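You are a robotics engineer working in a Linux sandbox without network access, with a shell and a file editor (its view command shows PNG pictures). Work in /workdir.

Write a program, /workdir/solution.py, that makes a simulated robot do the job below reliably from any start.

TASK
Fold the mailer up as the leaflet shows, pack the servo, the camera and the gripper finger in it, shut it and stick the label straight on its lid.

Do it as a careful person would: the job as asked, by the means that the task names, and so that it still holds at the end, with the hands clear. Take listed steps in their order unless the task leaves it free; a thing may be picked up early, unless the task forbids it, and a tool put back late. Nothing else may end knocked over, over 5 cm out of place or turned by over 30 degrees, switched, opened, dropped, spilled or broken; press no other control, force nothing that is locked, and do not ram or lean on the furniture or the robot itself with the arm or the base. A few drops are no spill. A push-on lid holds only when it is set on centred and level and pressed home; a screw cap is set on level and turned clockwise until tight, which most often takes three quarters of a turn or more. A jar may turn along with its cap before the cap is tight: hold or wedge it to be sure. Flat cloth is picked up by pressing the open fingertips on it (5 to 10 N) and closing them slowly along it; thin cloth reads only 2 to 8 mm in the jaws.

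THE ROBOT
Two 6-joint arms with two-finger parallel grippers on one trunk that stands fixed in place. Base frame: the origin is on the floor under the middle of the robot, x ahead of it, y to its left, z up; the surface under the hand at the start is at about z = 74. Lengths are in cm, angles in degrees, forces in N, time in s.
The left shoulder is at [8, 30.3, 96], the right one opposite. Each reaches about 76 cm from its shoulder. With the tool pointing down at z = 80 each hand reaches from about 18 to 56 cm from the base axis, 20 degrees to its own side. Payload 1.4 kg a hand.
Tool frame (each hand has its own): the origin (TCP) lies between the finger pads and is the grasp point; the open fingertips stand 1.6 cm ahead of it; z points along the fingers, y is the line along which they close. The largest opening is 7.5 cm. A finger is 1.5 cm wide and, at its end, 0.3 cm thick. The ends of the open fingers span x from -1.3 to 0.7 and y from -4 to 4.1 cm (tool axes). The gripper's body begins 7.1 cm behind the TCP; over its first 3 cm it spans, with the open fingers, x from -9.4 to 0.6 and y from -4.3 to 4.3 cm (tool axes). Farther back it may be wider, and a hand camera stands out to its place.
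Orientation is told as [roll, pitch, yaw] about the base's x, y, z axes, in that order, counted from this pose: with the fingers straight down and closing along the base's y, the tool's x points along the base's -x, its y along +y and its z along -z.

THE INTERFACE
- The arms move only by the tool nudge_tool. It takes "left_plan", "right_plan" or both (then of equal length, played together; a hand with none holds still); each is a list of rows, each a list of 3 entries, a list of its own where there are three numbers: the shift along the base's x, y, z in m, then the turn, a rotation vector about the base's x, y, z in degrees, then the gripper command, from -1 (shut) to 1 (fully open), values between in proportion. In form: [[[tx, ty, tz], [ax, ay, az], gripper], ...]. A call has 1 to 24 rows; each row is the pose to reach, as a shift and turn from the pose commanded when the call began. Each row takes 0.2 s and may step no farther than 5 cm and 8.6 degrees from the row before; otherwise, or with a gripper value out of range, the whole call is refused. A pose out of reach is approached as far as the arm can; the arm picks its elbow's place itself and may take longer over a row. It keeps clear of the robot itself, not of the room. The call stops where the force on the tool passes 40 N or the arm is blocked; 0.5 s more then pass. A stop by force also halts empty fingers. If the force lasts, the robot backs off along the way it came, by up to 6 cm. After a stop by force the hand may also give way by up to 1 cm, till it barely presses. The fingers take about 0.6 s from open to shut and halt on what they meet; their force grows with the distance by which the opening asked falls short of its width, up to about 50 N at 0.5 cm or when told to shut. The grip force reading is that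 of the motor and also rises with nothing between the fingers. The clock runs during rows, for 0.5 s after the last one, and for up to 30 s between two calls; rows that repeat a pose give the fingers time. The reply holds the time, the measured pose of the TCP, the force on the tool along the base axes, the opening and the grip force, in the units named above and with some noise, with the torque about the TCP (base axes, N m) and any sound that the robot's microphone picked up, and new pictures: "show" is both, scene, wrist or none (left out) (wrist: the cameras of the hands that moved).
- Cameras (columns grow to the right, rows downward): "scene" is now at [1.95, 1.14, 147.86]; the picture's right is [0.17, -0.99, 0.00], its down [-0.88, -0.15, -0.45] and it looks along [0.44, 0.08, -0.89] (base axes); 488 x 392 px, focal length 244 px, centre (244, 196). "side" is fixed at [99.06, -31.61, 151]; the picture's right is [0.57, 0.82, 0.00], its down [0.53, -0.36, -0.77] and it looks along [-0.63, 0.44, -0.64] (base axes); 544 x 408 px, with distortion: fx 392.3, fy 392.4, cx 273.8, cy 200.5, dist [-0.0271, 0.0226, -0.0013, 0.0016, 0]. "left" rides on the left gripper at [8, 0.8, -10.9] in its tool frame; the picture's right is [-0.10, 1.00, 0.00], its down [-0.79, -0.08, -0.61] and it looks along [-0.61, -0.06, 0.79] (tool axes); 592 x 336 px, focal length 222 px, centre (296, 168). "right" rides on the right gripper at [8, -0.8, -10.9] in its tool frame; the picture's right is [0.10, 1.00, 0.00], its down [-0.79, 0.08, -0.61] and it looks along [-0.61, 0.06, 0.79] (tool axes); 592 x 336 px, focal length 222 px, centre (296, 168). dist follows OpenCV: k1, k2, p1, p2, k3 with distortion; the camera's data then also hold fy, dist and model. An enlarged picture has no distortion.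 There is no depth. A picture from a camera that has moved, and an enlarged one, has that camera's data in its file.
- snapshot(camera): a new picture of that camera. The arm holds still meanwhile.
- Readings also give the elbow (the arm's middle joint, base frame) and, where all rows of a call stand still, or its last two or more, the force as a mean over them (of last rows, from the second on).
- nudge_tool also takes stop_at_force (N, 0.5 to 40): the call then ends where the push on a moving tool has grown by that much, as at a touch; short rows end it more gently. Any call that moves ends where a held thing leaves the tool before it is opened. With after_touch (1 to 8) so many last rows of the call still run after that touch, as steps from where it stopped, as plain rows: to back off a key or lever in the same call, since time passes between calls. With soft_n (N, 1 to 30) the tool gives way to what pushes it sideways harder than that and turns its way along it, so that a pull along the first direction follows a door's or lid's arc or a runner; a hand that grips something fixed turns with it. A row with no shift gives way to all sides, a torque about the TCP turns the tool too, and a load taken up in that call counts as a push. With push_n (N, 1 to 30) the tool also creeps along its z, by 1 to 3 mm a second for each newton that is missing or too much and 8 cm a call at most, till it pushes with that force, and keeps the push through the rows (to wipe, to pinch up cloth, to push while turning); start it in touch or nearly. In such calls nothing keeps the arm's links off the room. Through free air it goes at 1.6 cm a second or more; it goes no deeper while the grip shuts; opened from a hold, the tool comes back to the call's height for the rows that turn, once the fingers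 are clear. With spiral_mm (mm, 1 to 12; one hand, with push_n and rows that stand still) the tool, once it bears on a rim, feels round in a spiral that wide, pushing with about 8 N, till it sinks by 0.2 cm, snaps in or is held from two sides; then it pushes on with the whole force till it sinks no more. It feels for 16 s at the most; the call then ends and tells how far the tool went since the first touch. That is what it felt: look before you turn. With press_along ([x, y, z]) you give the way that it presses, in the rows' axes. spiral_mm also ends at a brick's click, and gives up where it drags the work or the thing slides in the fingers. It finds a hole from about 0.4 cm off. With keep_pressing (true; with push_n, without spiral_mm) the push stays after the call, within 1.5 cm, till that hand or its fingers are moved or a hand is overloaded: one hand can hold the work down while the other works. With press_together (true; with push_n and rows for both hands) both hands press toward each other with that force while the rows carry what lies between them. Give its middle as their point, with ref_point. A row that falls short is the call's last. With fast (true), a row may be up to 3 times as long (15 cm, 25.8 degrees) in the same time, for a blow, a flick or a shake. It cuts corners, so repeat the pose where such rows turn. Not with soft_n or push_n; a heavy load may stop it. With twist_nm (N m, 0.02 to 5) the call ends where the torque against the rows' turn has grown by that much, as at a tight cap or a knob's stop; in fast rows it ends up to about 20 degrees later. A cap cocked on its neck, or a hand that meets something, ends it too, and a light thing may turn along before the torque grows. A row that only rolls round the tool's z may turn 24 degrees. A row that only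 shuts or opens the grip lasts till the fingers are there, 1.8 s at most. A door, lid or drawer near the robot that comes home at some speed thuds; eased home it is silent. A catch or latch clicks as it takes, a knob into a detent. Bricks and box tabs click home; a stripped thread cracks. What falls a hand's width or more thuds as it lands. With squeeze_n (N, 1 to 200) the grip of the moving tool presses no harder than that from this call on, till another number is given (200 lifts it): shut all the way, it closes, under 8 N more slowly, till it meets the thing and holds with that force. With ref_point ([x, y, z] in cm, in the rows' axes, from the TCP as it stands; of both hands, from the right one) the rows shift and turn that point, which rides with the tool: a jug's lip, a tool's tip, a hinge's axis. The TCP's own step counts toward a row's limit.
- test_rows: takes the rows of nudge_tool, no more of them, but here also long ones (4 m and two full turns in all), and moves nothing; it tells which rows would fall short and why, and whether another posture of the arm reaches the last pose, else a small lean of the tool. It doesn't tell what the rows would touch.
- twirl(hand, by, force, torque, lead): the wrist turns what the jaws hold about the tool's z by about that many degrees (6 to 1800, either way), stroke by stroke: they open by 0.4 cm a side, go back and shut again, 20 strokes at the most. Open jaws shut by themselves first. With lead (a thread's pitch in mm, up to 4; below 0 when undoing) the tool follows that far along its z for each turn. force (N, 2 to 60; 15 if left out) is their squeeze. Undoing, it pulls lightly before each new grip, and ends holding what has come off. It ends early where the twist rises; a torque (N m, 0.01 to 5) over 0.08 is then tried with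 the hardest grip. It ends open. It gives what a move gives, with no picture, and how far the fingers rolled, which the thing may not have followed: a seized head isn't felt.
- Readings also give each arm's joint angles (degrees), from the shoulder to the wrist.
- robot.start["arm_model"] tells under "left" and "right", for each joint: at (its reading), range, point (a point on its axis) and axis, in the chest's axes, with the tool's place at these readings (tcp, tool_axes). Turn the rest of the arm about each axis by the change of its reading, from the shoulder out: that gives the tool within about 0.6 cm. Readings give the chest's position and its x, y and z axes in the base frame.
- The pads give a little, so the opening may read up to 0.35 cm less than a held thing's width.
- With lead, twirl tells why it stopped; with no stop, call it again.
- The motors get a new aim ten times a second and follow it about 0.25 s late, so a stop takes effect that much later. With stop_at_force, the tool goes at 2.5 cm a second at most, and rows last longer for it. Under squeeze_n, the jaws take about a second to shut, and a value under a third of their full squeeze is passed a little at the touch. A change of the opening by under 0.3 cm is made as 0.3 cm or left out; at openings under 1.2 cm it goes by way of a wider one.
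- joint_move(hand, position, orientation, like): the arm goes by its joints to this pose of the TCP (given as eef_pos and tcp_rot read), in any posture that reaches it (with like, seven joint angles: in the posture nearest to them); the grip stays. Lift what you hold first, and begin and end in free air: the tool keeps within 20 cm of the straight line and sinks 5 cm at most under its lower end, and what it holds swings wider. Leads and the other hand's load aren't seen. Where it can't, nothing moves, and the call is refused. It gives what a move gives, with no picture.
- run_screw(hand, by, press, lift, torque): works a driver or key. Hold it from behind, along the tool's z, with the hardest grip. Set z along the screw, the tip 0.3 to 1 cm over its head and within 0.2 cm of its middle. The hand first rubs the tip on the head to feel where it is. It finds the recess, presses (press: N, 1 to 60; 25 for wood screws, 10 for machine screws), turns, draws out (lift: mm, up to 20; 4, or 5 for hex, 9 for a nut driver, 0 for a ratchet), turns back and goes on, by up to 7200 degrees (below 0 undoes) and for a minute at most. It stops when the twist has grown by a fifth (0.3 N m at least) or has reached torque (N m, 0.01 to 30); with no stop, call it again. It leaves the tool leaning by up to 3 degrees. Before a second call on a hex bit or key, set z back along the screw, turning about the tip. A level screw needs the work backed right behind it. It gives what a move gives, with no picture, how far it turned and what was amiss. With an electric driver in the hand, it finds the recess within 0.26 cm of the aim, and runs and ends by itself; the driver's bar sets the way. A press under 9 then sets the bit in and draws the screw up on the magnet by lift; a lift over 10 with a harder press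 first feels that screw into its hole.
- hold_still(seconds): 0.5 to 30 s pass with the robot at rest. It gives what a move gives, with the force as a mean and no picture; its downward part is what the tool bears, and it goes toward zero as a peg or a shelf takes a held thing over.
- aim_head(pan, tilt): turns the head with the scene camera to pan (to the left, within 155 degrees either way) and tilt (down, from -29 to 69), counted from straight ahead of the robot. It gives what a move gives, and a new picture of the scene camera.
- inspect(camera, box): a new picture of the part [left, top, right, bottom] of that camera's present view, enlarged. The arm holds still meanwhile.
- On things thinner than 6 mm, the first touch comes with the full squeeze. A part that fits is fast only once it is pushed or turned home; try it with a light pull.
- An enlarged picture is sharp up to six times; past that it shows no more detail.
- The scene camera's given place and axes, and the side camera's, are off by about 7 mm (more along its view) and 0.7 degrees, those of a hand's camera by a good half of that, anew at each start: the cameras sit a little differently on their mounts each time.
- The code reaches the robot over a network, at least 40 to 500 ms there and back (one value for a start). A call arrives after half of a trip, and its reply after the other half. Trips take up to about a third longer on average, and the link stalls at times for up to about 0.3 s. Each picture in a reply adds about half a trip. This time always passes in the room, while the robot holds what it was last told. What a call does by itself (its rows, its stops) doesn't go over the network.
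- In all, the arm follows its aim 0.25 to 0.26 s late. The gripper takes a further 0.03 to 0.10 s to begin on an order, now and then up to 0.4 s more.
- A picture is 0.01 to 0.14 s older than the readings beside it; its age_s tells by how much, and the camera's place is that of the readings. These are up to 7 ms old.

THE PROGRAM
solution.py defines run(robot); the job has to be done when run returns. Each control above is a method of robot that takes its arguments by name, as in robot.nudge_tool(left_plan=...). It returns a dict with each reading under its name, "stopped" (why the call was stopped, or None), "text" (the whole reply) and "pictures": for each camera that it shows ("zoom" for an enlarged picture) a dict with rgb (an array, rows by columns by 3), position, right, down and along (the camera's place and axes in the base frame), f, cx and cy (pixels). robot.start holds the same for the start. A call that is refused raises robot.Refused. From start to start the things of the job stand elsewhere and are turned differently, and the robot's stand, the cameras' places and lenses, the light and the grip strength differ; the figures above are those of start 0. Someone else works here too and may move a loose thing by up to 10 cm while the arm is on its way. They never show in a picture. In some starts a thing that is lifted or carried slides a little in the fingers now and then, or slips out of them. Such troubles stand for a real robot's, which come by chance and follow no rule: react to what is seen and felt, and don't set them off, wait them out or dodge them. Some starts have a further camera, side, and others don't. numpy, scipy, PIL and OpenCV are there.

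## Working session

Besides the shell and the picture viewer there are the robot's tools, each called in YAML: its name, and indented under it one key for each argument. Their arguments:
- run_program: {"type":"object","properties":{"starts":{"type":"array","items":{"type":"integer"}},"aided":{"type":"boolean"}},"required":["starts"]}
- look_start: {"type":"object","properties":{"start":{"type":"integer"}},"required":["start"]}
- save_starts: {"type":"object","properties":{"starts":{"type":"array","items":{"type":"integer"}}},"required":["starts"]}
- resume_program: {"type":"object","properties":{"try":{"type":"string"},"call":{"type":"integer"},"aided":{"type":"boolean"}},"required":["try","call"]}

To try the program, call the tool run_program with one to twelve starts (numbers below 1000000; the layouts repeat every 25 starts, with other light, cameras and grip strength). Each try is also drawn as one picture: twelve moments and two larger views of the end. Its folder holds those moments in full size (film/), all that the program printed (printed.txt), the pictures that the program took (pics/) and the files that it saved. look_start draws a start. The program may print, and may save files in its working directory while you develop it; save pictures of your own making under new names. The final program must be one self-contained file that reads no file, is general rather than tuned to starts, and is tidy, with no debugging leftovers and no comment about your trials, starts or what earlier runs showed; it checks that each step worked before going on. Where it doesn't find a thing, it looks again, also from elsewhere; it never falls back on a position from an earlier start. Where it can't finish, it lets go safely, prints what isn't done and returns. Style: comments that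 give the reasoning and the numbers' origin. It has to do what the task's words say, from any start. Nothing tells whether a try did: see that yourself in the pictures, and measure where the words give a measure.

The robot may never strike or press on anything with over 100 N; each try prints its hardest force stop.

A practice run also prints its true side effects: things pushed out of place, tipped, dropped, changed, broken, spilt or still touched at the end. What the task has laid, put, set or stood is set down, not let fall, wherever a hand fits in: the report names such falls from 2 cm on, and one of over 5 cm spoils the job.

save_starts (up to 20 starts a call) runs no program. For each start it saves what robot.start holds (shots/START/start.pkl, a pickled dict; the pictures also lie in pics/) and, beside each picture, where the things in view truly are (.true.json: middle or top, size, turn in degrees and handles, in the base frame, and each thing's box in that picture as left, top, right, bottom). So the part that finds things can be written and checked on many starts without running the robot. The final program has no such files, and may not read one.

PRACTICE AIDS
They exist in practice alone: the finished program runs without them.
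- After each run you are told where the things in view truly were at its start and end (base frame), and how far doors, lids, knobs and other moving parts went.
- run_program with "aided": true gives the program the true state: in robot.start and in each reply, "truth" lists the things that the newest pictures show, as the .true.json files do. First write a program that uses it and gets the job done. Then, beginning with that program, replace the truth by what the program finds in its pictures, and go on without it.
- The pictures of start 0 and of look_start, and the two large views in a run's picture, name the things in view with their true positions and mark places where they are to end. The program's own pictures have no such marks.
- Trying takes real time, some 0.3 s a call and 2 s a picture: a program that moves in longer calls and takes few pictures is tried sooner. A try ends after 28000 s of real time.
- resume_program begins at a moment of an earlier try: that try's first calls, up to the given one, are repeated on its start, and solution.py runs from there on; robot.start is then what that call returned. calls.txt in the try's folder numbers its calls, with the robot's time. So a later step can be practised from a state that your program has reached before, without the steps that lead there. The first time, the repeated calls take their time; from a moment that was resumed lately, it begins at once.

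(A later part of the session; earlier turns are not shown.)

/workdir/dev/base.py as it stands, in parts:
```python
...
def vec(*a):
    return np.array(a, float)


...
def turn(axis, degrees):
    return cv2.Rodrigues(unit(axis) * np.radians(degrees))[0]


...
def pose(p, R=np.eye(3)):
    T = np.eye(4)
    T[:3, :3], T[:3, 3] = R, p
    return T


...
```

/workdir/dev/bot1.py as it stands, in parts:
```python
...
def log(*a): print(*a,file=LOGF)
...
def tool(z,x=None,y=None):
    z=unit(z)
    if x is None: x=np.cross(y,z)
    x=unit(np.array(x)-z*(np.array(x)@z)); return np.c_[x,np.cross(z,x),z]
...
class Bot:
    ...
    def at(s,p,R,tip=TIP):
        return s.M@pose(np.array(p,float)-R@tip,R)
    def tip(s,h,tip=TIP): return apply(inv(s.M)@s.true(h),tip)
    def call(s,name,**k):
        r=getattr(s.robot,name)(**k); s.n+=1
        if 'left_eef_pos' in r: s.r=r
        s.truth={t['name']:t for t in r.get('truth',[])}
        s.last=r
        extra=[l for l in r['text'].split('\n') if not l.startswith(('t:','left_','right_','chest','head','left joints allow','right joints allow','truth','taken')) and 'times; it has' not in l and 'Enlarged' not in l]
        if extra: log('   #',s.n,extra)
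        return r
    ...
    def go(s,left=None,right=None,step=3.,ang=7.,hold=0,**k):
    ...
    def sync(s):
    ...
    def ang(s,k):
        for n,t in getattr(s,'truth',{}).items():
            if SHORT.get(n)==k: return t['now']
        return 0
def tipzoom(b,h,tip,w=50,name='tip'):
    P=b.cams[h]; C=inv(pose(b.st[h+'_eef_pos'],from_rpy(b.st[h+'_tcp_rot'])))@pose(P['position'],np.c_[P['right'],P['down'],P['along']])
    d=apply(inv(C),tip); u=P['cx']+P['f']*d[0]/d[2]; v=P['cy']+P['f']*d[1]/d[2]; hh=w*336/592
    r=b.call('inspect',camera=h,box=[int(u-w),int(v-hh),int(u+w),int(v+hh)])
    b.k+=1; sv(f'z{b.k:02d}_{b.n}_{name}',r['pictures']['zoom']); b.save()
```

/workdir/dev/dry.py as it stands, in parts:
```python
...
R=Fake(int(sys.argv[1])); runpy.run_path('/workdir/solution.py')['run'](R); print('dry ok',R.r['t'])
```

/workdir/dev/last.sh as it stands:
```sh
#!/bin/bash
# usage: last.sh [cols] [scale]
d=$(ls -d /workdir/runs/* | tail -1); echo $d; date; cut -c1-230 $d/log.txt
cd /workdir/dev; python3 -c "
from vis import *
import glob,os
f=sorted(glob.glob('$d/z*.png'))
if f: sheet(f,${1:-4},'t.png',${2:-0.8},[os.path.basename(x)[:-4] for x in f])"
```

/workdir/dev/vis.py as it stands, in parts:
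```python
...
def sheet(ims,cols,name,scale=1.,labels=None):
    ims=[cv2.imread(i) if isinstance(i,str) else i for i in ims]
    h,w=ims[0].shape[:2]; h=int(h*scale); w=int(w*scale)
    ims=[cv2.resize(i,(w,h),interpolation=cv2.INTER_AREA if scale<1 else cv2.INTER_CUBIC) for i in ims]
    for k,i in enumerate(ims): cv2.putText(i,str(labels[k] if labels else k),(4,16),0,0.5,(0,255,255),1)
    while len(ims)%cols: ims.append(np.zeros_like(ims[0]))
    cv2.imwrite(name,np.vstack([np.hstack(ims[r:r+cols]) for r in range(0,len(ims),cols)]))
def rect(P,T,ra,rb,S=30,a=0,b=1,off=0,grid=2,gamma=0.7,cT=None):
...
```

View /workdir/dev/t.png

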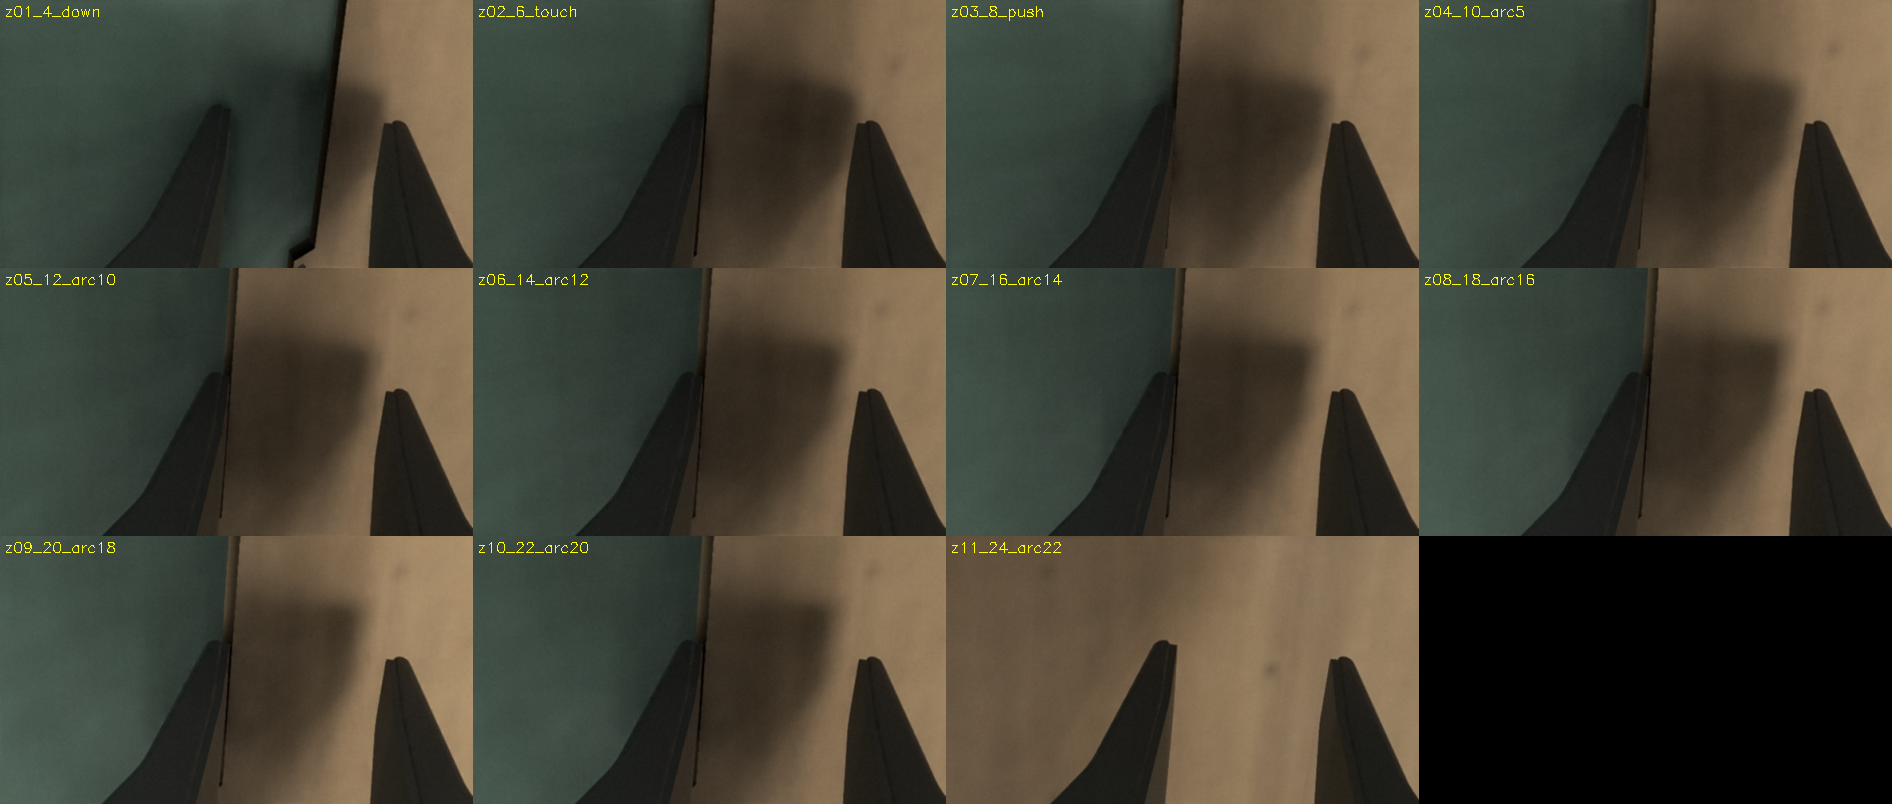

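```bash
cd /workdir/dev; cat > e10.py <<'EOF'
OFFS={'left':vec(0.82,-0.67,1.67,-2.29,1.29,0.36),'right':vec(-0.67,0.52,-0.3,0.51,-0.91,-4.87)}
SG={'left':-1,'right':1}
def run(robot):
    b=Bot(robot,robot.start,OFFS); b.M=pose([41.5,-2.2,74.0],turn([0,0,1],-100.2))
    gap=2; g=gap/3.75-1; f=7
    def fr(h,al):
        a=np.radians(al); R=tool([-SG[h]*np.sin(a),0,-np.cos(a)],x=[0,-1,0]); return R,vec(0.05,SG[h]*np.sign(R[0,1])*gap/2,1.6)
    for AL in (9,4,13):
        def both(u,z,F=(0,0),zl=0,**k):
            b.go(left=(b.at([-max(u,23.6),0,max(zl,0)],*fr('left',12)),g,[F[0],0,-3]),right=(b.at([u,0,z],*fr('right',AL)),g,[-F[0],0,F[1]]),**k)
        def show(tag):
            b.show(tag,['right'],fr('right',AL)[1])
        log('==',AL)
        both(25.3,8,zl=8); b.sync(); both(25.3,1.8,zl=1.8); both(25.3,0,(0,-4),step=0.35); show('down')
        both(24,0,(1,-4),step=0.35); both(24,0,(f,-3),step=0.35); show('push')
        for an in (5,10,14,18,22,26,30,35,40,50,60,70):
            t=np.radians(an)
            both(17+7*np.cos(t),7*np.sin(t),(f*np.cos(t)-2*np.sin(t),-f*np.sin(t)+2*np.cos(t)),step=0.35); show(f'arc{an}')
            if an>15 and b.ang('Ri')<1.5: break
        else:
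            both(21,9,step=1); show('off'); both(23,12); show('off')
            b.call('hold_still',seconds=2); show('2s')
            b.call('hold_still',seconds=10); show('12s'); return
        both(25,5,zl=5)
EOF
cat base.py bot1.py e10.py > ../solution.py; python3 dry.py 9
```

```text
dry ok 40.4
```

run_program:
  starts: [9]
  aided: true

```text
start 9: the program ran to its end; ended at 61 s after 47 calls; force stops 0; side effects: none; picture: runs/016_start9/film.png
truly, at the start (base frame, cm): mailer middle [41.5, -2.2, 74.1], turned -100.0 degrees; servo middle [28.5, 40.4, 74.9], turned 28.0 degrees; mailer inside top [41.9, -2.3, 74.3], turned -100.0 degrees; camera middle [27.8, 25.1, 74.9], turned 112.0 degrees; gripper finger middle [45.3, 44.8, 74.9], turned 16.0 degrees; label middle [33.0, -38.2, 81.5], turned -105.0 degrees; mailer left front ear middle [34.4, 11.6, 74.1], turned to -0.0 degrees (shut 90.0, open 0.0); label feeder middle [37.1, -39.3, 77.7], turned -105.0 degrees; mailer left inner wall middle [45.2, 18.1, 74.1], turned to 0.0 degrees (shut 90.0, open 0.0); mailer left wall top middle [44.5, 14.5, 74.1], turned to 0.0 degrees (shut 90.0, open 0.0); mailer left outer wall middle [43.9, 10.8, 74.1], turned to 0.0 degrees (shut 90.0, open 0.0); mailer front wall middle [32.1, -0.5, 74.1], turned to 0.0 degrees (shut 90.0, open 0.0); mailer left back ear middle [53.0, 8.2, 74.1], turned to 0.0 degrees (shut 90.0, open 0.0); mailer right inner wall middle [37.8, -22.5, 74.1], turned to 0.0 degrees (shut 90.0, open 0.0); mailer right wall top middle [38.5, -18.9, 74.1], turned to 0.0 degrees (shut 90.0, open 0.0); mailer back wall middle [50.9, -3.9, 74.1], turned to -0.0 degrees (shut 90.0, open 0.0)
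truly, at the end (base frame, cm): mailer middle [41.2, -4.9, 74.2], turned -99.0 degrees; servo middle [28.5, 40.4, 74.9], turned 28.0 degrees; mailer inside top [41.6, -5.0, 74.3], turned -99.0 degrees; camera middle [27.8, 25.1, 74.9], turned 112.0 degrees; gripper finger middle [45.3, 44.8, 74.9], turned 16.0 degrees; label middle [33.0, -38.2, 81.5], turned -105.0 degrees; mailer right inner wall middle [38.0, -25.3, 74.2], turned to 0.2 degrees (shut 90.0, open 0.0); mailer left inner wall middle [44.5, 15.5, 74.2], turned to -0.0 degrees (shut 90.0, open 0.0); mailer right wall top middle [38.6, -21.7, 74.2], turned to 0.1 degrees (shut 90.0, open 0.0); mailer left wall top middle [43.9, 11.9, 74.2], turned to 0.0 degrees (shut 90.0, open 0.0); mailer right outer wall middle [39.2, -18.0, 74.2], turned to -0.0 degrees (shut 90.0, open 0.0); label feeder middle [37.1, -39.3, 77.7], turned -105.0 degrees; mailer left outer wall middle [43.3, 8.2, 74.2], turned to 0.0 degrees (shut 90.0, open 0.0); mailer right front ear middle [30.0, -15.5, 74.2], turned to 0.1 degrees (shut 90.0, open 0.0); mailer right back ear middle [48.6, -18.5, 74.2], turned to 0.1 degrees (shut 90.0, open 0.0); mailer left front ear middle [33.9, 8.7, 74.2], turned to 0.0 degrees (shut 90.0, open 0.0)
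truly, parts that move: mailer left front ear turns from 90 (shut) to 0 (open) degrees: -0 at the start, -0 to -0 on the way, 0 at the end; mailer left inner wall turns from 90 (shut) to 0 (open) degrees: 0 at the start, 0 to 0 on the way, -0 at the end; mailer left wall top turns from 90 (shut) to 0 (open) degrees: 0 at the start, 0 to 0 on the way, 0 at the end; mailer left outer wall turns from 90 (shut) to 0 (open) degrees: 0 at the start, 0 to 0 on the way, 0 at the end; mailer front wall turns from 90 (shut) to 0 (open) degrees: 0 at the start, 0 to 0 on the way, 0 at the end; mailer left back ear turns from 90 (shut) to 0 (open) degrees: 0 at the start, 0 to 0 on the way, 0 at the end; mailer right inner wall turns from 90 (shut) to 0 (open) degrees: 0 at the start, -0.4 to 11.6 on the way, 0.2 at the end; mailer right wall top turns from 90 (shut) to 0 (open) degrees: 0 at the start, -0.4 to 12.2 on the way, 0.1 at the end
```

```bash
cd /workdir; bash dev/last.sh 4 0.8
```

```text
/workdir/runs/016_start9
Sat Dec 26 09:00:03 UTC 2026
== 9
3 down r t 5.6 tip [25.59  0.01 -0.2 ] F [ 0.1 -0.2  0.9] gap 2.0  M=[41.5, -2.2, 74.1],-100.0,0
5 push r t 9.9 tip [23.41  0.04 -0.14] F [4.4 0.5 1. ] gap 2.05  M=[41.8, -1.7, 74.2],-100.0,0
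6 arc5 r t 11.4 tip [23.41 -0.03  0.19] F [ 4.8  0.5 -1. ] gap 2.05 Ro=1.2 M=[41.7, -1.7, 74.2],-100.0,0
7 arc10 r t 12.5 tip [23.43 -0.03  0.82] F [ 4.7 -0.8 -1. ] gap 2.04 Ro=2.1 Rt=1.5 Ri=1.3 M=[41.7, -1.7, 74.2],-100.0,0
8 arc14 r t 13.6 tip [23.38 -0.06  1.27] F [ 5.3  0.3 -0.6] gap 2.04 Ro=2.8 Rt=2.8 Ri=2.6 M=[41.7, -1.7, 74.2],-100.0,0
9 arc18 r t 14.6 tip [23.36 -0.09  1.73] F [5.  0.1 0.2] gap 2.05 Ro=3.6 Rt=4 Ri=3.8 M=[41.7, -1.8, 74.2],-101.0,0
10 arc22 r t 15.5 tip [23.29 -0.11  2.09] F [5.2 0.5 0.1] gap 2.05 Ro=3.6 Rt=5.5 Ri=5.2 M=[41.7, -1.8, 74.1],-101.0,0
11 arc26 r t 16.4 tip [23.15 -0.09  2.62] F [ 4.5 -0.2 -0.4] gap 2.04 Ro=4 Rt=7.3 Ri=7 M=[41.7, -1.8, 74.1],-101.0,0
12 arc30 r t 17.3 tip [23.12 -0.09  2.81] F [ 5.7  0.1 -0.5] gap 2.04 Ro=4.3 Rt=7.9 Ri=7.6 M=[41.7, -1.8, 74.1],-101.0,0
13 arc35 r t 18.4 tip [22.97 -0.09  3.28] F [4.4 1.  0. ] gap 2.04 Ro=5.3 Rt=8.9 Ri=8.6 M=[41.7, -1.8, 74.1],-101.0,0
14 arc40 r t 19.2 tip [22.81 -0.14  3.71] F [4.  0.8 0.2] gap 2.04 Ro=6.3 Rt=9.8 Ri=9.4 M=[41.6, -1.8, 74.1],-101.0,0
15 arc50 r t 20.3 tip [22.59 -0.31  4.24] F [4.5 0.  1.2] gap 2.04 Ro=7.8 Rt=10.6 Ri=10.2 M=[41.6, -1.7, 74.1],-101.0,0
16 arc60 r t 21.4 tip [22.29 -0.46  4.78] F [4.7 2.  1.1] gap 2.04 Ro=8.7 Rt=12.2 Ri=11.6 M=[41.5, -1.7, 74.1],-101.0,0
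17 arc70 r t 22.4 tip [20.49 -0.67  5.27] F [-0.2 -0.3  0.5] gap 2.0  M=[41.4, -1.7, 74.2],-101.0,0
== 4
21 down r t 27.9 tip [25.46  0.05 -0.11] F [0.4 0.4 1. ] gap 2.0  M=[41.4, -1.7, 74.2],-101.0,0
23 push r t 32.3 tip [23.49  0.06 -0.11] F [ 5.1 -1.1  1.1] gap 2.05  M=[41.5, -1.3, 74.2],-101.0,0
24 arc5 r t 33.8 tip [23.5   0.06  0.25] F [ 5.  -0.4 -1.1] gap 2.04 Ro=1.1 M=[41.5, -1.3, 74.2],-101.0,0
25 arc10 r t 34.8 tip [23.48  0.09  0.9 ] F [ 4.8  0.7 -1.7] gap 2.04 Ro=2 Rt=1.9 Ri=1.8 M=[41.5, -1.3, 74.2],-101.0,0
26 arc14 r t 35.9 tip [23.47  0.07  1.2 ] F [ 4.3  1.  -1.3] gap 2.04 Ro=2.5 Rt=2.6 Ri=2.4 M=[41.5, -1.3, 74.2],-101.0,0
27 arc18 r t 37.0 tip [23.4   0.04  1.7 ] F [ 4.5 -0.7  0.7] gap 2.04 Ro=3.3 Rt=3.9 Ri=3.7 M=[41.5, -1.3, 74.1],-101.0,0
28 arc22 r t 37.9 tip [23.32  0.02  2.1 ] F [ 4.7 -0.2  0.4] gap 2.05 Ro=3.5 Rt=5.4 Ri=5.1 M=[41.5, -1.3, 74.1],-102.0,0
29 arc26 r t 38.7 tip [23.25 -0.02  2.41] F [ 5.4 -0.2 -0.4] gap 2.04 Ro=3.9 Rt=6.3 Ri=6 M=[41.5, -1.3, 74.1],-102.0,0
30 arc30 r t 39.6 tip [23.16 -0.08  2.74] F [ 4.7  0.  -0.9] gap 2.04 Ro=4.2 Rt=7.4 Ri=7.1 M=[41.5, -1.3, 74.1],-102.0,0
31 arc35 r t 40.8 tip [21.33 -0.21  3.23] F [ 1.3 -1.3 -0.6] gap 2.0  M=[41.3, -3.2, 74.2],-100.0,0
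== 13
35 down r t 46.5 tip [25.38  0.11 -0.22] F [-0.2  0.1  2.7] gap 1.99  M=[41.3, -3.3, 74.2],-100.0,0
37 push r t 50.9 tip [23.42  0.1  -0.12] F [ 4.6 -0.3  0.7] gap 2.05  M=[41.5, -2.7, 74.1],-101.0,0
38 arc5 r t 52.5 tip [23.43 -0.17  0.34] F [ 5.7 -0.  -2.1] gap 2.05 Ro=1.3 M=[41.4, -2.7, 74.2],-101.0,0
39 arc10 r t 53.6 tip [23.41 -0.16  0.86] F [ 4.4 -0.6 -1.1] gap 2.04 Ro=2.1 Rt=1.8 Ri=1.6 M=[41.4, -2.7, 74.2],-101.0,0
40 arc14 r t 54.7 tip [23.33 -0.14  1.42] F [ 5.2 -0.9 -1. ] gap 2.04 Ro=2.8 Rt=3.4 Ri=3.1 M=[41.4, -2.7, 74.1],-101.0,0
41 arc18 r t 55.6 tip [23.31 -0.11  1.78] F [ 5.8 -0.4 -0.3] gap 2.04 Ro=3.2 Rt=4.6 Ri=4.4 M=[41.4, -2.7, 74.1],-101.0,0
42 arc22 r t 56.5 tip [23.24 -0.14  2.1 ] F [ 4.2 -0.3 -0.3] gap 2.04 Ro=3.6 Rt=5.4 Ri=5.2 M=[41.4, -2.7, 74.1],-101.0,0
43 arc26 r t 57.4 tip [23.16 -0.12  2.45] F [ 4.1 -0.3 -1.5] gap 2.04 Ro=3.9 Rt=6.6 Ri=6.3 M=[41.4, -2.7, 74.1],-101.0,0
44 arc30 r t 58.2 tip [23.09 -0.12  2.79] F [ 5.8 -0.1 -0.4] gap 2.04 Ro=4.5 Rt=7.5 Ri=7.1 M=[41.4, -2.7, 74.1],-101.0,0
45 arc35 r t 59.3 tip [22.93 -0.12  3.2 ] F [ 5.3 -0.5 -0.3] gap 2.04 Ro=5.1 Rt=8.7 Ri=8.4 M=[41.3, -2.7, 74.1],-101.0,0
46 arc40 r t 60.2 tip [21.23 -0.12  3.68] F [ 0.   0.5 -0.4] gap 2.0  M=[41.2, -4.9, 74.1],-99.0,0
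```

```bash
cd /workdir/dev; cat > e11.py <<'EOF'
OFFS={'left':vec(0.82,-0.67,1.67,-2.29,1.29,0.36),'right':vec(-0.67,0.52,-0.3,0.51,-0.91,-4.87)}
SG={'left':-1,'right':1}
def run(robot):
    b=Bot(robot,robot.start,OFFS); b.M=pose([41.5,-2.2,74.0],turn([0,0,1],-100.2))
    RH=tool([-0.4,0.1,-1],x=[1,0,0]); tl=vec(0.6,0,1.6)
    gap=3; g=gap/3.75-1; f=5.5; h='left'; s=-1
    R0=tool([0,0,-1],x=[0,-1,0]); tip=vec(0.6,s*np.sign(R0[0,1])*gap/2,1.6)
    def R(be,ps,ga): return turn([0,0,1],s*ga)@turn([0,1,0],s*be)@turn([1,0,0],ps)@R0
    at=lambda u,z,*a:b.at([s*u,0,z],R(*a),tip); H=['left']
    b.go(right=(b.at([0,0,8],RH,tl),-1),left=(at(25.8,10,5,0,12),g))
    b.go(right=b.at([0,0,1.5],RH,tl),left=at(25.8,1.8,5,0,12))
    b.go(right=(b.at([0,0,0.3],RH,tl),-1,[0,0,-3]),left=(at(25.8,0,5,0,12),g,[0,0,-3]),step=0.35); b.show('press',tip=tip)
    b.go(right=(b.at([0,0,0.3],RH,tl),-1,[0,0,-20]),left=(at(24,0,5,0,12),g,[0,0,-3]),step=0.5); b.show('press',tip=tip)
    b.go(left=(at(24,0,5,0,12),g,[-s*f,0,-3]),step=0.35); b.show('push',H,tip); tipzoom(b,h,tip,name='push')
    for a in ((5,10,12),(5,20,12),(5,30,12),(5,40,12),(15,40,6),(25,40,0),(35,40,0),(45,35,0)):
        b.go(left=(at(24,0,*a),g,[-s*f,0,-2]),step=0.5,ang=4); b.show(f'{a}',H,tip); tipzoom(b,h,tip,name='r')
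    b.go(left=(at(22,1,45,20,0),g),step=0.5); b.show('in',H,tip); tipzoom(b,h,tip,name='in')
    b.go(left=(at(21,3,50,0,0),g),step=0.5); b.show('in',H,tip); tipzoom(b,h,tip,name='in')
EOF
cat base.py bot1.py e11.py > ../solution.py; python3 dry.py 9
```

```text
dry ok 24.900000000000006
```

run_program:
  starts: [9]
  aided: true

```text
start 9: the program ran to its end; ended at 31 s after 26 calls; force stops 0; side effects: spares box is still touched; picture: runs/017_start9/film.png
truly, at the start (base frame, cm): mailer middle [41.5, -2.2, 74.1], turned -100.0 degrees; servo middle [28.5, 40.4, 74.9], turned 28.0 degrees; mailer inside top [41.9, -2.3, 74.3], turned -100.0 degrees; camera middle [27.8, 25.1, 74.9], turned 112.0 degrees; gripper finger middle [45.3, 44.8, 74.9], turned 16.0 degrees; label middle [33.0, -38.2, 81.5], turned -105.0 degrees; mailer left front ear middle [34.4, 11.6, 74.1], turned to -0.0 degrees (shut 90.0, open 0.0); label feeder middle [37.1, -39.3, 77.7], turned -105.0 degrees; mailer left inner wall middle [45.2, 18.1, 74.1], turned to 0.0 degrees (shut 90.0, open 0.0); mailer left wall top middle [44.5, 14.5, 74.1], turned to 0.0 degrees (shut 90.0, open 0.0); mailer left outer wall middle [43.9, 10.8, 74.1], turned to 0.0 degrees (shut 90.0, open 0.0); mailer front wall middle [32.1, -0.5, 74.1], turned to 0.0 degrees (shut 90.0, open 0.0); mailer left back ear middle [53.0, 8.2, 74.1], turned to 0.0 degrees (shut 90.0, open 0.0); mailer right inner wall middle [37.8, -22.5, 74.1], turned to 0.0 degrees (shut 90.0, open 0.0); mailer right wall top middle [38.5, -18.9, 74.1], turned to 0.0 degrees (shut 90.0, open 0.0); mailer back wall middle [50.9, -3.9, 74.1], turned to -0.0 degrees (shut 90.0, open 0.0)
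truly, at the end (base frame, cm): mailer middle [41.5, -2.2, 74.1], turned -100.0 degrees; servo middle [28.5, 40.4, 74.9], turned 28.0 degrees; mailer inside top [41.9, -2.3, 74.3], turned -100.0 degrees; camera middle [27.8, 25.1, 74.9], turned 112.0 degrees; gripper finger middle [45.3, 44.8, 74.9], turned 16.0 degrees; label middle [33.0, -38.2, 81.5], turned -105.0 degrees; mailer left inner wall middle [45.2, 18.1, 74.3], turned to 0.8 degrees (shut 90.0, open 0.0); mailer left wall top middle [44.5, 14.5, 74.2], turned to 1.0 degrees (shut 90.0, open 0.0); mailer front wall middle [32.1, -0.5, 74.1], turned to 0.0 degrees (shut 90.0, open 0.0); mailer back wall middle [50.9, -3.9, 74.1], turned to 0.0 degrees (shut 90.0, open 0.0); mailer left outer wall middle [43.9, 10.8, 74.2], turned to 0.3 degrees (shut 90.0, open 0.0); mailer right outer wall middle [39.1, -15.2, 74.1], turned to 0.0 degrees (shut 90.0, open 0.0); mailer left back ear middle [53.0, 8.2, 74.1], turned to 0.0 degrees (shut 90.0, open 0.0); mailer left front ear middle [34.4, 11.5, 74.2], turned to 0.0 degrees (shut 90.0, open 0.0); mailer right front ear middle [30.0, -12.6, 74.2], turned to 0.0 degrees (shut 90.0, open 0.0); mailer right back ear middle [48.6, -15.9, 74.1], turned to 0.0 degrees (shut 90.0, open 0.0)
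truly, parts that move: mailer left front ear turns from 90 (shut) to 0 (open) degrees: -0 at the start, -0 to -0 on the way, 0 at the end; mailer left inner wall turns from 90 (shut) to 0 (open) degrees: 0 at the start, 0 to 0.8 on the way, 0.8 at the end; mailer left wall top turns from 90 (shut) to 0 (open) degrees: 0 at the start, -0.1 to 1 on the way, 1 at the end; mailer left outer wall turns from 90 (shut) to 0 (open) degrees: 0 at the start, 0 to 0.8 on the way, 0.3 at the end; mailer front wall turns from 90 (shut) to 0 (open) degrees: 0 at the start, 0 to 0 on the way, 0 at the end; mailer left back ear turns from 90 (shut) to 0 (open) degrees: 0 at the start, 0 to 0 on the way, 0 at the end; mailer right inner wall turns from 90 (shut) to 0 (open) degrees: 0 at the start, 0 to 0 on the way, 0 at the end; mailer right wall top turns from 90 (shut) to 0 (open) degrees: 0 at the start, 0 to 0 on the way, 0 at the end
```

```bash
cd /workdir; bash dev/last.sh 4 0.8
```

```text
/workdir/runs/017_start9
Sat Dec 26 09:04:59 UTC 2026
3 press l t 7.2 tip [-25.8    0.08  -0.13] F [-0.5 -0.1  0. ] gap 3.0 
3 press r t 7.2 tip [ 0.5  -1.76  0.17] F [0.7 0.1 3.2] gap 0.0  M=[41.5, -2.2, 74.1],-100.0,0
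4 press l t 11.3 tip [-25.37   0.08  -0.1 ] F [-1.7 -1.2  1.1] gap 2.98 
4 press r t 11.3 tip [ 0.73 -2.08 -0.21] F [-0.1 -0.9 19.7] gap 0.0  M=[41.5, -2.2, 74.1],-100.0,0
5 push l t 13.8 tip [-23.66   0.11  -0.19] F [-5.1 -0.8  1.8] gap 3.04  M=[41.5, -2.2, 74.1],-100.0,0
7 (5, 10, 12) l t 15.4 tip [-23.63   0.09  -0.26] F [-4.1  2.9  1. ] gap 3.02  M=[41.5, -2.2, 74.1],-100.0,0
9 (5, 20, 12) l t 17.0 tip [-23.51  -0.16  -0.32] F [-5.3  1.7  1.1] gap 3.04  M=[41.5, -2.2, 74.1],-100.0,0
11 (5, 30, 12) l t 18.5 tip [-23.48  -0.13  -0.39] F [-3.4  2.2  1.8] gap 3.02  M=[41.5, -2.2, 74.1],-100.0,0
13 (5, 40, 12) l t 20.1 tip [-23.43  -0.19  -0.45] F [-3.8  2.9 -0.7] gap 3.02  M=[41.5, -2.2, 74.1],-100.0,0
15 (15, 40, 6) l t 21.6 tip [-23.4   -0.55  -0.24] F [-4.   0.6  0.4] gap 3.02 Lo=0.8 M=[41.5, -2.2, 74.1],-100.0,0
17 (25, 40, 0) l t 23.2 tip [-23.38  -0.54  -0.33] F [-4.8  1.3  0.1] gap 3.04  M=[41.5, -2.2, 74.1],-100.0,0
19 (35, 40, 0) l t 24.7 tip [-23.36  -0.53  -0.29] F [-4.1  0.7  0.1] gap 3.02  M=[41.5, -2.2, 74.1],-100.0,0
21 (45, 35, 0) l t 26.3 tip [-23.38  -0.52  -0.18] F [-2.4 -0.5  0.7] gap 3.02 Lo=0.7 M=[41.5, -2.2, 74.1],-100.0,0
23 in l t 28.5 tip [-22.32   0.21   1.19] F [ 0.5 -0.7  0.5] gap 3.0 Lt=1 Li=0.8 M=[41.5, -2.2, 74.1],-100.0,0
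25 in l t 30.5 tip [-21.21   0.15   3.31] F [ 0.8 -1.2  0.3] gap 3.0 Lt=1 Li=0.8 M=[41.5, -2.2, 74.1],-100.0,0
```

View /workdir/dev/t.png

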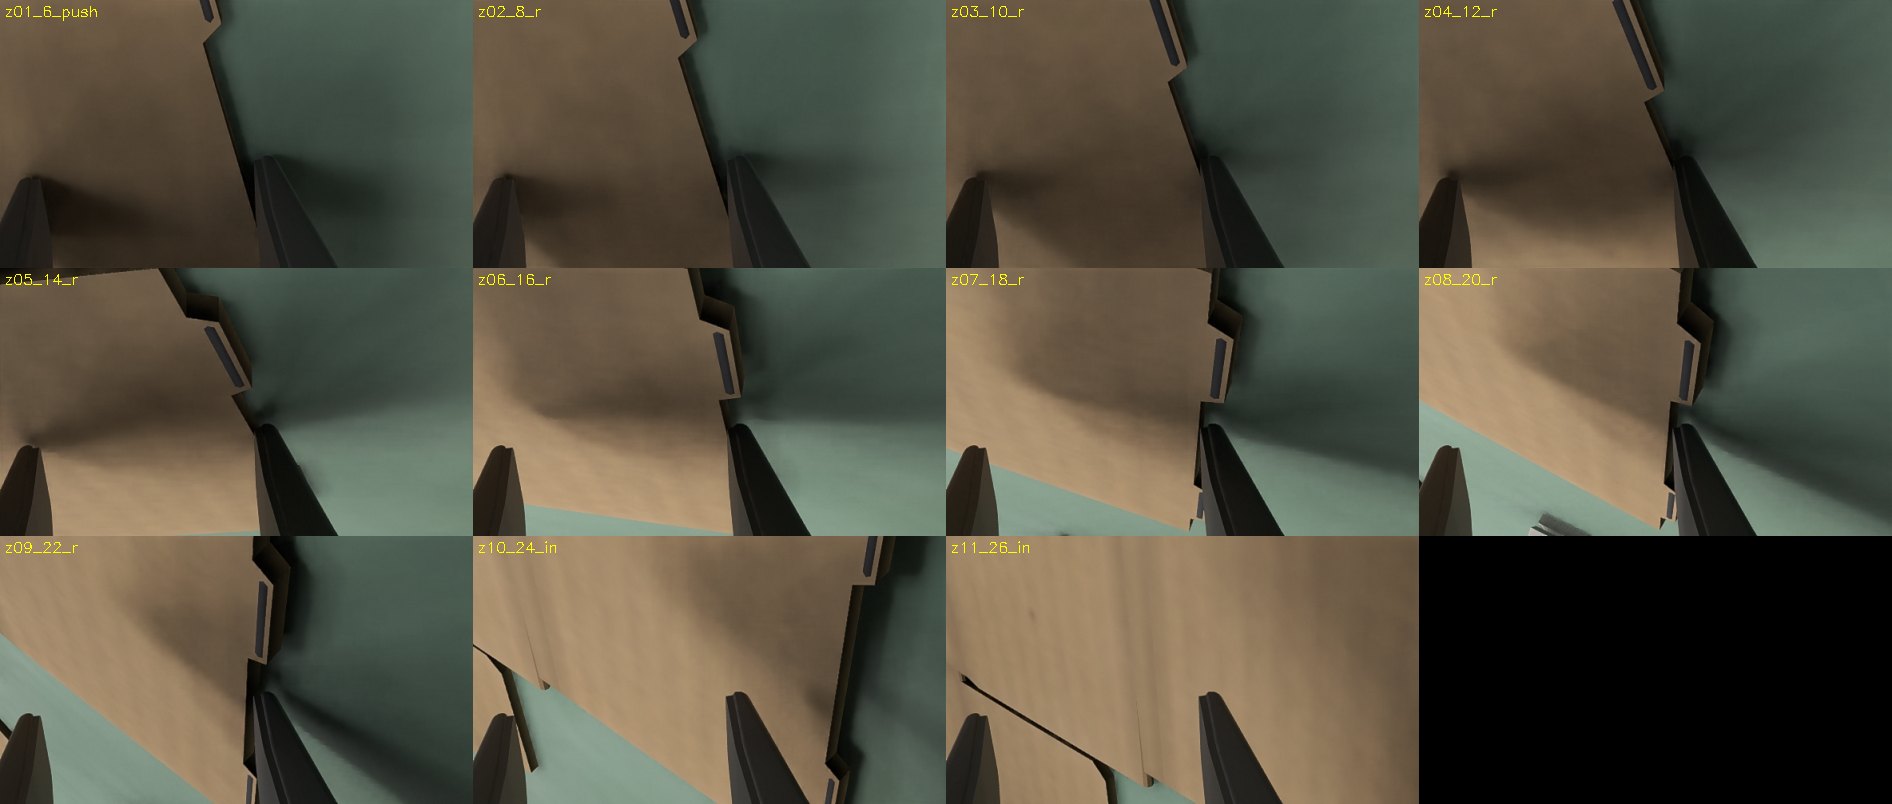

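```bash
cd /workdir/dev; cat > e12.py <<'EOF'
OFFS={'left':vec(0.82,-0.67,1.67,-2.29,1.29,0.36),'right':vec(-0.67,0.52,-0.3,0.51,-0.91,-4.87)}
SG={'left':-1,'right':1}
def run(robot):
    b=Bot(robot,robot.start,OFFS); b.M=pose([41.5,-2.2,74.0],turn([0,0,1],-100.2))
    RH=tool([-0.4,0.1,-1],x=[1,0,0]); tl=vec(0.6,0,1.6)
    gap=4.5; g=gap/3.75-1; f=6; h='left'; s=-1
    R0=tool([0,0,-1],x=[-s,0,0]); tip=vec(0.4,np.sign(R0[1,1])*(gap/2+0.15),1.6); tA=tip*[1,-1,1]
    def R(be,ro,ga): return turn([0,0,1],s*ga)@turn([1,0,0],ro)@turn([0,1,0],s*be)@R0
    at=lambda u,z,*a:b.at([s*u,0.8,z],R(*a),tip); H=['left']
    a0=(3,-5,12)
    b.go(right=(b.at([0,0,8],RH,tl),-1),left=(at(25.8,10,*a0),g))
    b.go(right=b.at([0,0,1.5],RH,tl),left=at(25.8,1.8,*a0))
    b.go(right=(b.at([0,0,0.3],RH,tl),-1,[0,0,-3]),left=(at(25.8,0,*a0),g,[0,0,-4]),step=0.35); b.show('press',tip=tip)
    b.go(right=(b.at([0,0,0.3],RH,tl),-1,[0,0,-20]),left=(at(24,0,*a0),g,[0,0,-4]),step=0.5); b.show('press',tip=tip)
    b.go(left=(at(24,0,*a0),g,[-s*f,0,-4]),step=0.35); b.show('push',H,tip); tipzoom(b,h,vec(0,0,1.6),w=70,name='push')
    for z,a in ((1,a0),(1.7,a0),(2,(10,8,12)),(2,(20,18,12)),(2,(28,20,12)),(2,(28,20,0)),(2,(28,20,-12)),(2,(28,20,-24))):
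        b.go(left=(at(23.8,z,*a),g,[-s*f,0,1]),step=0.4,ang=4); b.show(f'{z}{a}',H,tip); log('   A',b.tip(h,tA)); tipzoom(b,h,vec(0,0,1.6),w=70,name='r')
    b.go(left=(at(22,3,28,10,-10),g),step=0.5); b.show('in',H,tip); tipzoom(b,h,vec(0,0,1.6),w=70,name='in')
    b.go(left=(at(20,4,28,0,0),g),step=0.5); b.show('in',H,tip); tipzoom(b,h,vec(0,0,1.6),w=70,name='in')
EOF
cat base.py bot1.py e12.py > ../solution.py; python3 dry.py 9
```

```text
dry ok 25.500000000000004
```

run_program:
  starts: [9]
  aided: true

```text
start 9: the program ran to its end; ended at 31 s after 26 calls; force stops 0; side effects: spares box is still touched; picture: runs/018_start9/film.png
truly, at the start (base frame, cm): mailer middle [41.5, -2.2, 74.1], turned -100.0 degrees; servo middle [28.5, 40.4, 74.9], turned 28.0 degrees; mailer inside top [41.9, -2.3, 74.3], turned -100.0 degrees; camera middle [27.8, 25.1, 74.9], turned 112.0 degrees; gripper finger middle [45.3, 44.8, 74.9], turned 16.0 degrees; label middle [33.0, -38.2, 81.5], turned -105.0 degrees; mailer left front ear middle [34.4, 11.6, 74.1], turned to -0.0 degrees (shut 90.0, open 0.0); label feeder middle [37.1, -39.3, 77.7], turned -105.0 degrees; mailer left inner wall middle [45.2, 18.1, 74.1], turned to 0.0 degrees (shut 90.0, open 0.0); mailer left wall top middle [44.5, 14.5, 74.1], turned to 0.0 degrees (shut 90.0, open 0.0); mailer left outer wall middle [43.9, 10.8, 74.1], turned to 0.0 degrees (shut 90.0, open 0.0); mailer front wall middle [32.1, -0.5, 74.1], turned to 0.0 degrees (shut 90.0, open 0.0); mailer left back ear middle [53.0, 8.2, 74.1], turned to 0.0 degrees (shut 90.0, open 0.0); mailer right inner wall middle [37.8, -22.5, 74.1], turned to 0.0 degrees (shut 90.0, open 0.0); mailer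 right wall top middle [38.5, -18.9, 74.1], turned to 0.0 degrees (shut 90.0, open 0.0); mailer back wall middle [50.9, -3.9, 74.1], turned to -0.0 degrees (shut 90.0, open 0.0)
truly, at the end (base frame, cm): mailer middle [41.5, -2.2, 74.1], turned -100.0 degrees; servo middle [28.5, 40.4, 74.9], turned 28.0 degrees; mailer inside top [41.9, -2.3, 74.3], turned -100.0 degrees; camera middle [27.8, 25.1, 74.9], turned 112.0 degrees; gripper finger middle [45.3, 44.8, 74.9], turned 16.0 degrees; label middle [33.0, -38.2, 81.5], turned -105.0 degrees; mailer left inner wall middle [45.2, 18.1, 74.2], turned to 0.4 degrees (shut 90.0, open 0.0); mailer left wall top middle [44.5, 14.5, 74.2], turned to 0.2 degrees (shut 90.0, open 0.0); mailer front wall middle [32.1, -0.5, 74.1], turned to 0.0 degrees (shut 90.0, open 0.0); mailer back wall middle [50.9, -3.9, 74.1], turned to 0.0 degrees (shut 90.0, open 0.0); mailer left outer wall middle [43.9, 10.8, 74.1], turned to 0.0 degrees (shut 90.0, open 0.0); mailer right outer wall middle [39.1, -15.2, 74.1], turned to 0.0 degrees (shut 90.0, open 0.0); mailer left front ear middle [34.4, 11.5, 74.2], turned to 0.0 degrees (shut 90.0, open 0.0); mailer right front ear middle [30.0, -12.6, 74.2], turned to 0.0 degrees (shut 90.0, open 0.0); mailer right back ear middle [48.6, -15.9, 74.1], turned to 0.0 degrees (shut 90.0, open 0.0); mailer left back ear middle [53.0, 8.2, 74.2], turned to 0.0 degrees (shut 90.0, open 0.0)
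truly, parts that move: mailer left front ear turns from 90 (shut) to 0 (open) degrees: -0 at the start, -0 to -0 on the way, 0 at the end; mailer left inner wall turns from 90 (shut) to 0 (open) degrees: 0 at the start, 0 to 3.3 on the way, 0.4 at the end; mailer left wall top turns from 90 (shut) to 0 (open) degrees: 0 at the start, 0 to 3.5 on the way, 0.2 at the end; mailer left outer wall turns from 90 (shut) to 0 (open) degrees: 0 at the start, 0 to 3 on the way, 0 at the end; mailer front wall turns from 90 (shut) to 0 (open) degrees: 0 at the start, 0 to 0 on the way, 0 at the end; mailer left back ear turns from 90 (shut) to 0 (open) degrees: 0 at the start, 0 to 0 on the way, 0 at the end; mailer right inner wall turns from 90 (shut) to 0 (open) degrees: 0 at the start, 0 to 0 on the way, 0 at the end; mailer right wall top turns from 90 (shut) to 0 (open) degrees: 0 at the start, 0 to 0 on the way, 0 at the end
```

```bash
cd /workdir; bash dev/last.sh 4 0.7
```

```text
/workdir/runs/018_start9
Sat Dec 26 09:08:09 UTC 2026
3 press l t 7.4 tip [-25.96   0.67  -0.32] F [-0.5 -1.3  1.8] gap 4.5 
3 press r t 7.4 tip [0.31 2.01 0.57] F [ 0.4 -0.3  3.2] gap 0.0  M=[41.5, -2.2, 74.1],-100.0,0
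4 press l t 11.5 tip [-25.66   0.78  -0.34] F [-3.4 -0.3  4.6] gap 4.48 
4 press r t 11.5 tip [0.6  1.8  0.17] F [ 0.2 -1.  19.6] gap 0.0  M=[41.5, -2.2, 74.1],-100.0,0
5 push l t 14.0 tip [-23.68   0.7   -0.24] F [-5.3 -0.6  2. ] gap 4.49  M=[41.5, -2.2, 74.1],-100.0,0
7 1(3, -5, 12) l t 16.1 tip [-23.58   0.71   0.51] F [-5.5 -0.2 -1.3] gap 4.49 Lo=1.6 Lt=1.3 Li=1.2 M=[41.5, -2.2, 74.1],-100.0,0
   A [-24.52  -3.98   0.98]
9 1.7(3, -5, 12) l t 17.4 tip [-23.51   0.68   1.34] F [-5.3  0.3 -0.9] gap 4.49 Lo=3 Lt=3.5 Li=3.3 M=[41.5, -2.2, 74.1],-100.0,0
   A [-24.46  -4.     1.8 ]
11 2(10, 8, 12) l t 19.2 tip [-20.92  -0.03   2.28] F [-0.4  0.7 -0.8] gap 4.5  M=[41.5, -2.2, 74.1],-100.0,0
   A [-21.91  -4.68   1.66]
13 2(20, 18, 12) l t 20.9 tip [-21.     0.34   3.61] F [0.1 0.8 0. ] gap 4.5  M=[41.5, -2.2, 74.1],-100.0,0
   A [-21.95  -4.11   2.08]
15 2(28, 20, 12) l t 22.3 tip [-21.24   0.08   3.33] F [ 0.4 -0.9  0.8] gap 4.5  M=[41.5, -2.2, 74.1],-100.0,0
   A [-22.12  -4.35   1.71]
17 2(28, 20, 0) l t 23.8 tip [-21.1   -0.15   2.73] F [-1.   1.7 -1.1] gap 4.5  M=[41.5, -2.2, 74.1],-100.0,0
   A [-21.16  -4.69   1.19]
19 2(28, 20, -12) l t 25.4 tip [-21.06  -0.25   2.71] F [-1.1  0.3 -0.6] gap 4.5  M=[41.5, -2.2, 74.1],-100.0,0
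   A [-20.22  -4.74   1.22]
21 2(28, 20, -24) l t 26.9 tip [-20.88  -0.1    2.61] F [-1.4  1.2 -1.4] gap 4.5  M=[41.5, -2.2, 74.1],-100.0,0
   A [-19.25  -4.38   1.15]
23 in l t 28.8 tip [-21.8    0.9    3.41] F [ 0.5 -1.4  1.2] gap 4.5  M=[41.5, -2.2, 74.1],-100.0,0
25 in l t 30.8 tip [-20.16   0.93   4.37] F [-0.4 -0.4  0.3] gap 4.5  M=[41.5, -2.2, 74.1],-100.0,0
```

View /workdir/dev/t.png

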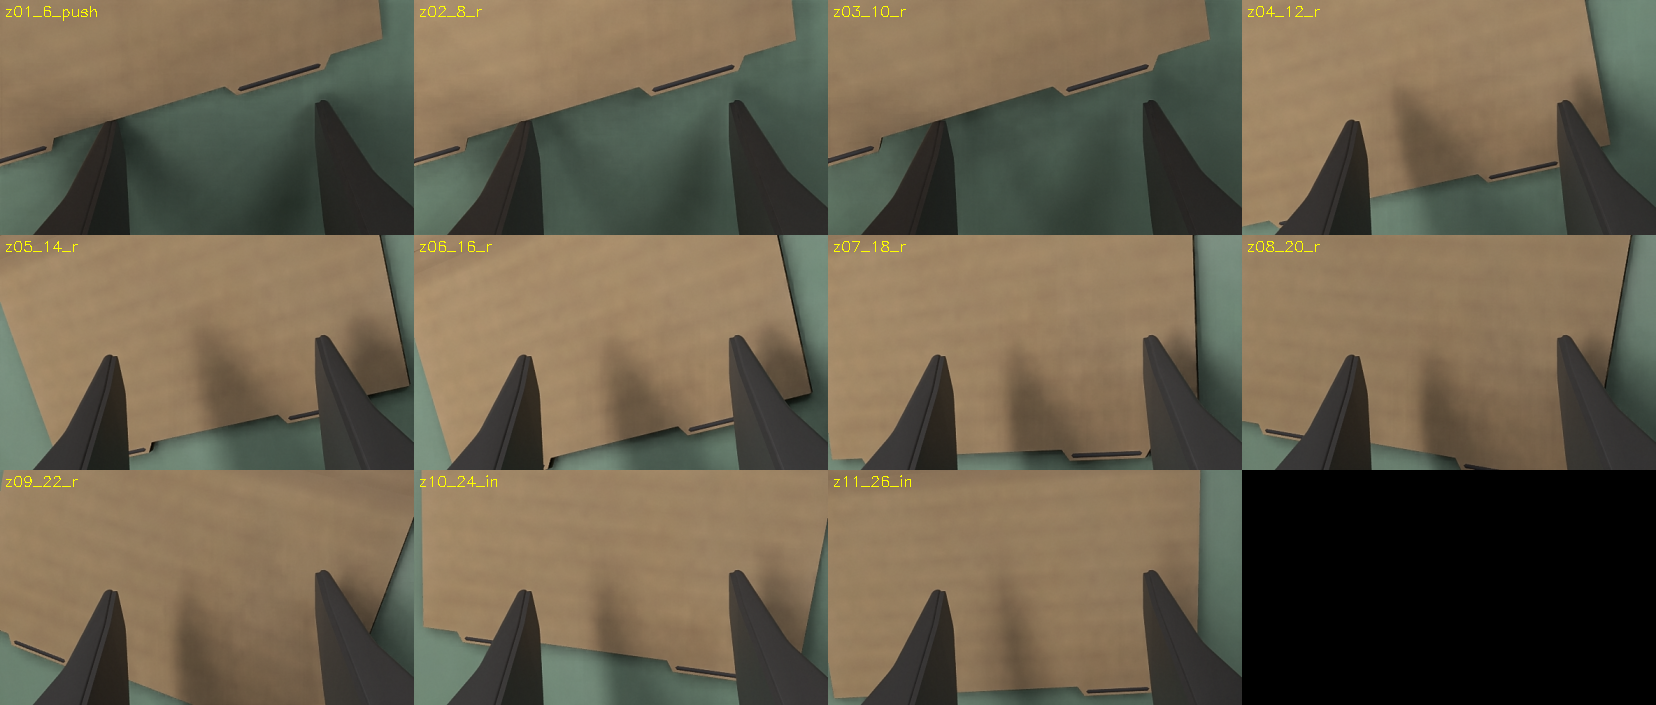

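```bash
cd /workdir/dev; cat > top.py <<'EOF'
from vis import *
import pickle
ims=[]
for s in range(25):
    st=pickle.load(open(f'../shots/{s}/start.pkl','rb'))
    T=pose([0,0,74],turn([0,0,1],-90))
    a=rect(st['pictures']['scene'],T,(-70,80),(0,90),S=2.6,grid=10)
    ims.append(a)
sheet(ims,5,'t.png')
EOF
python3 top.py
```

```text
(no output)
```

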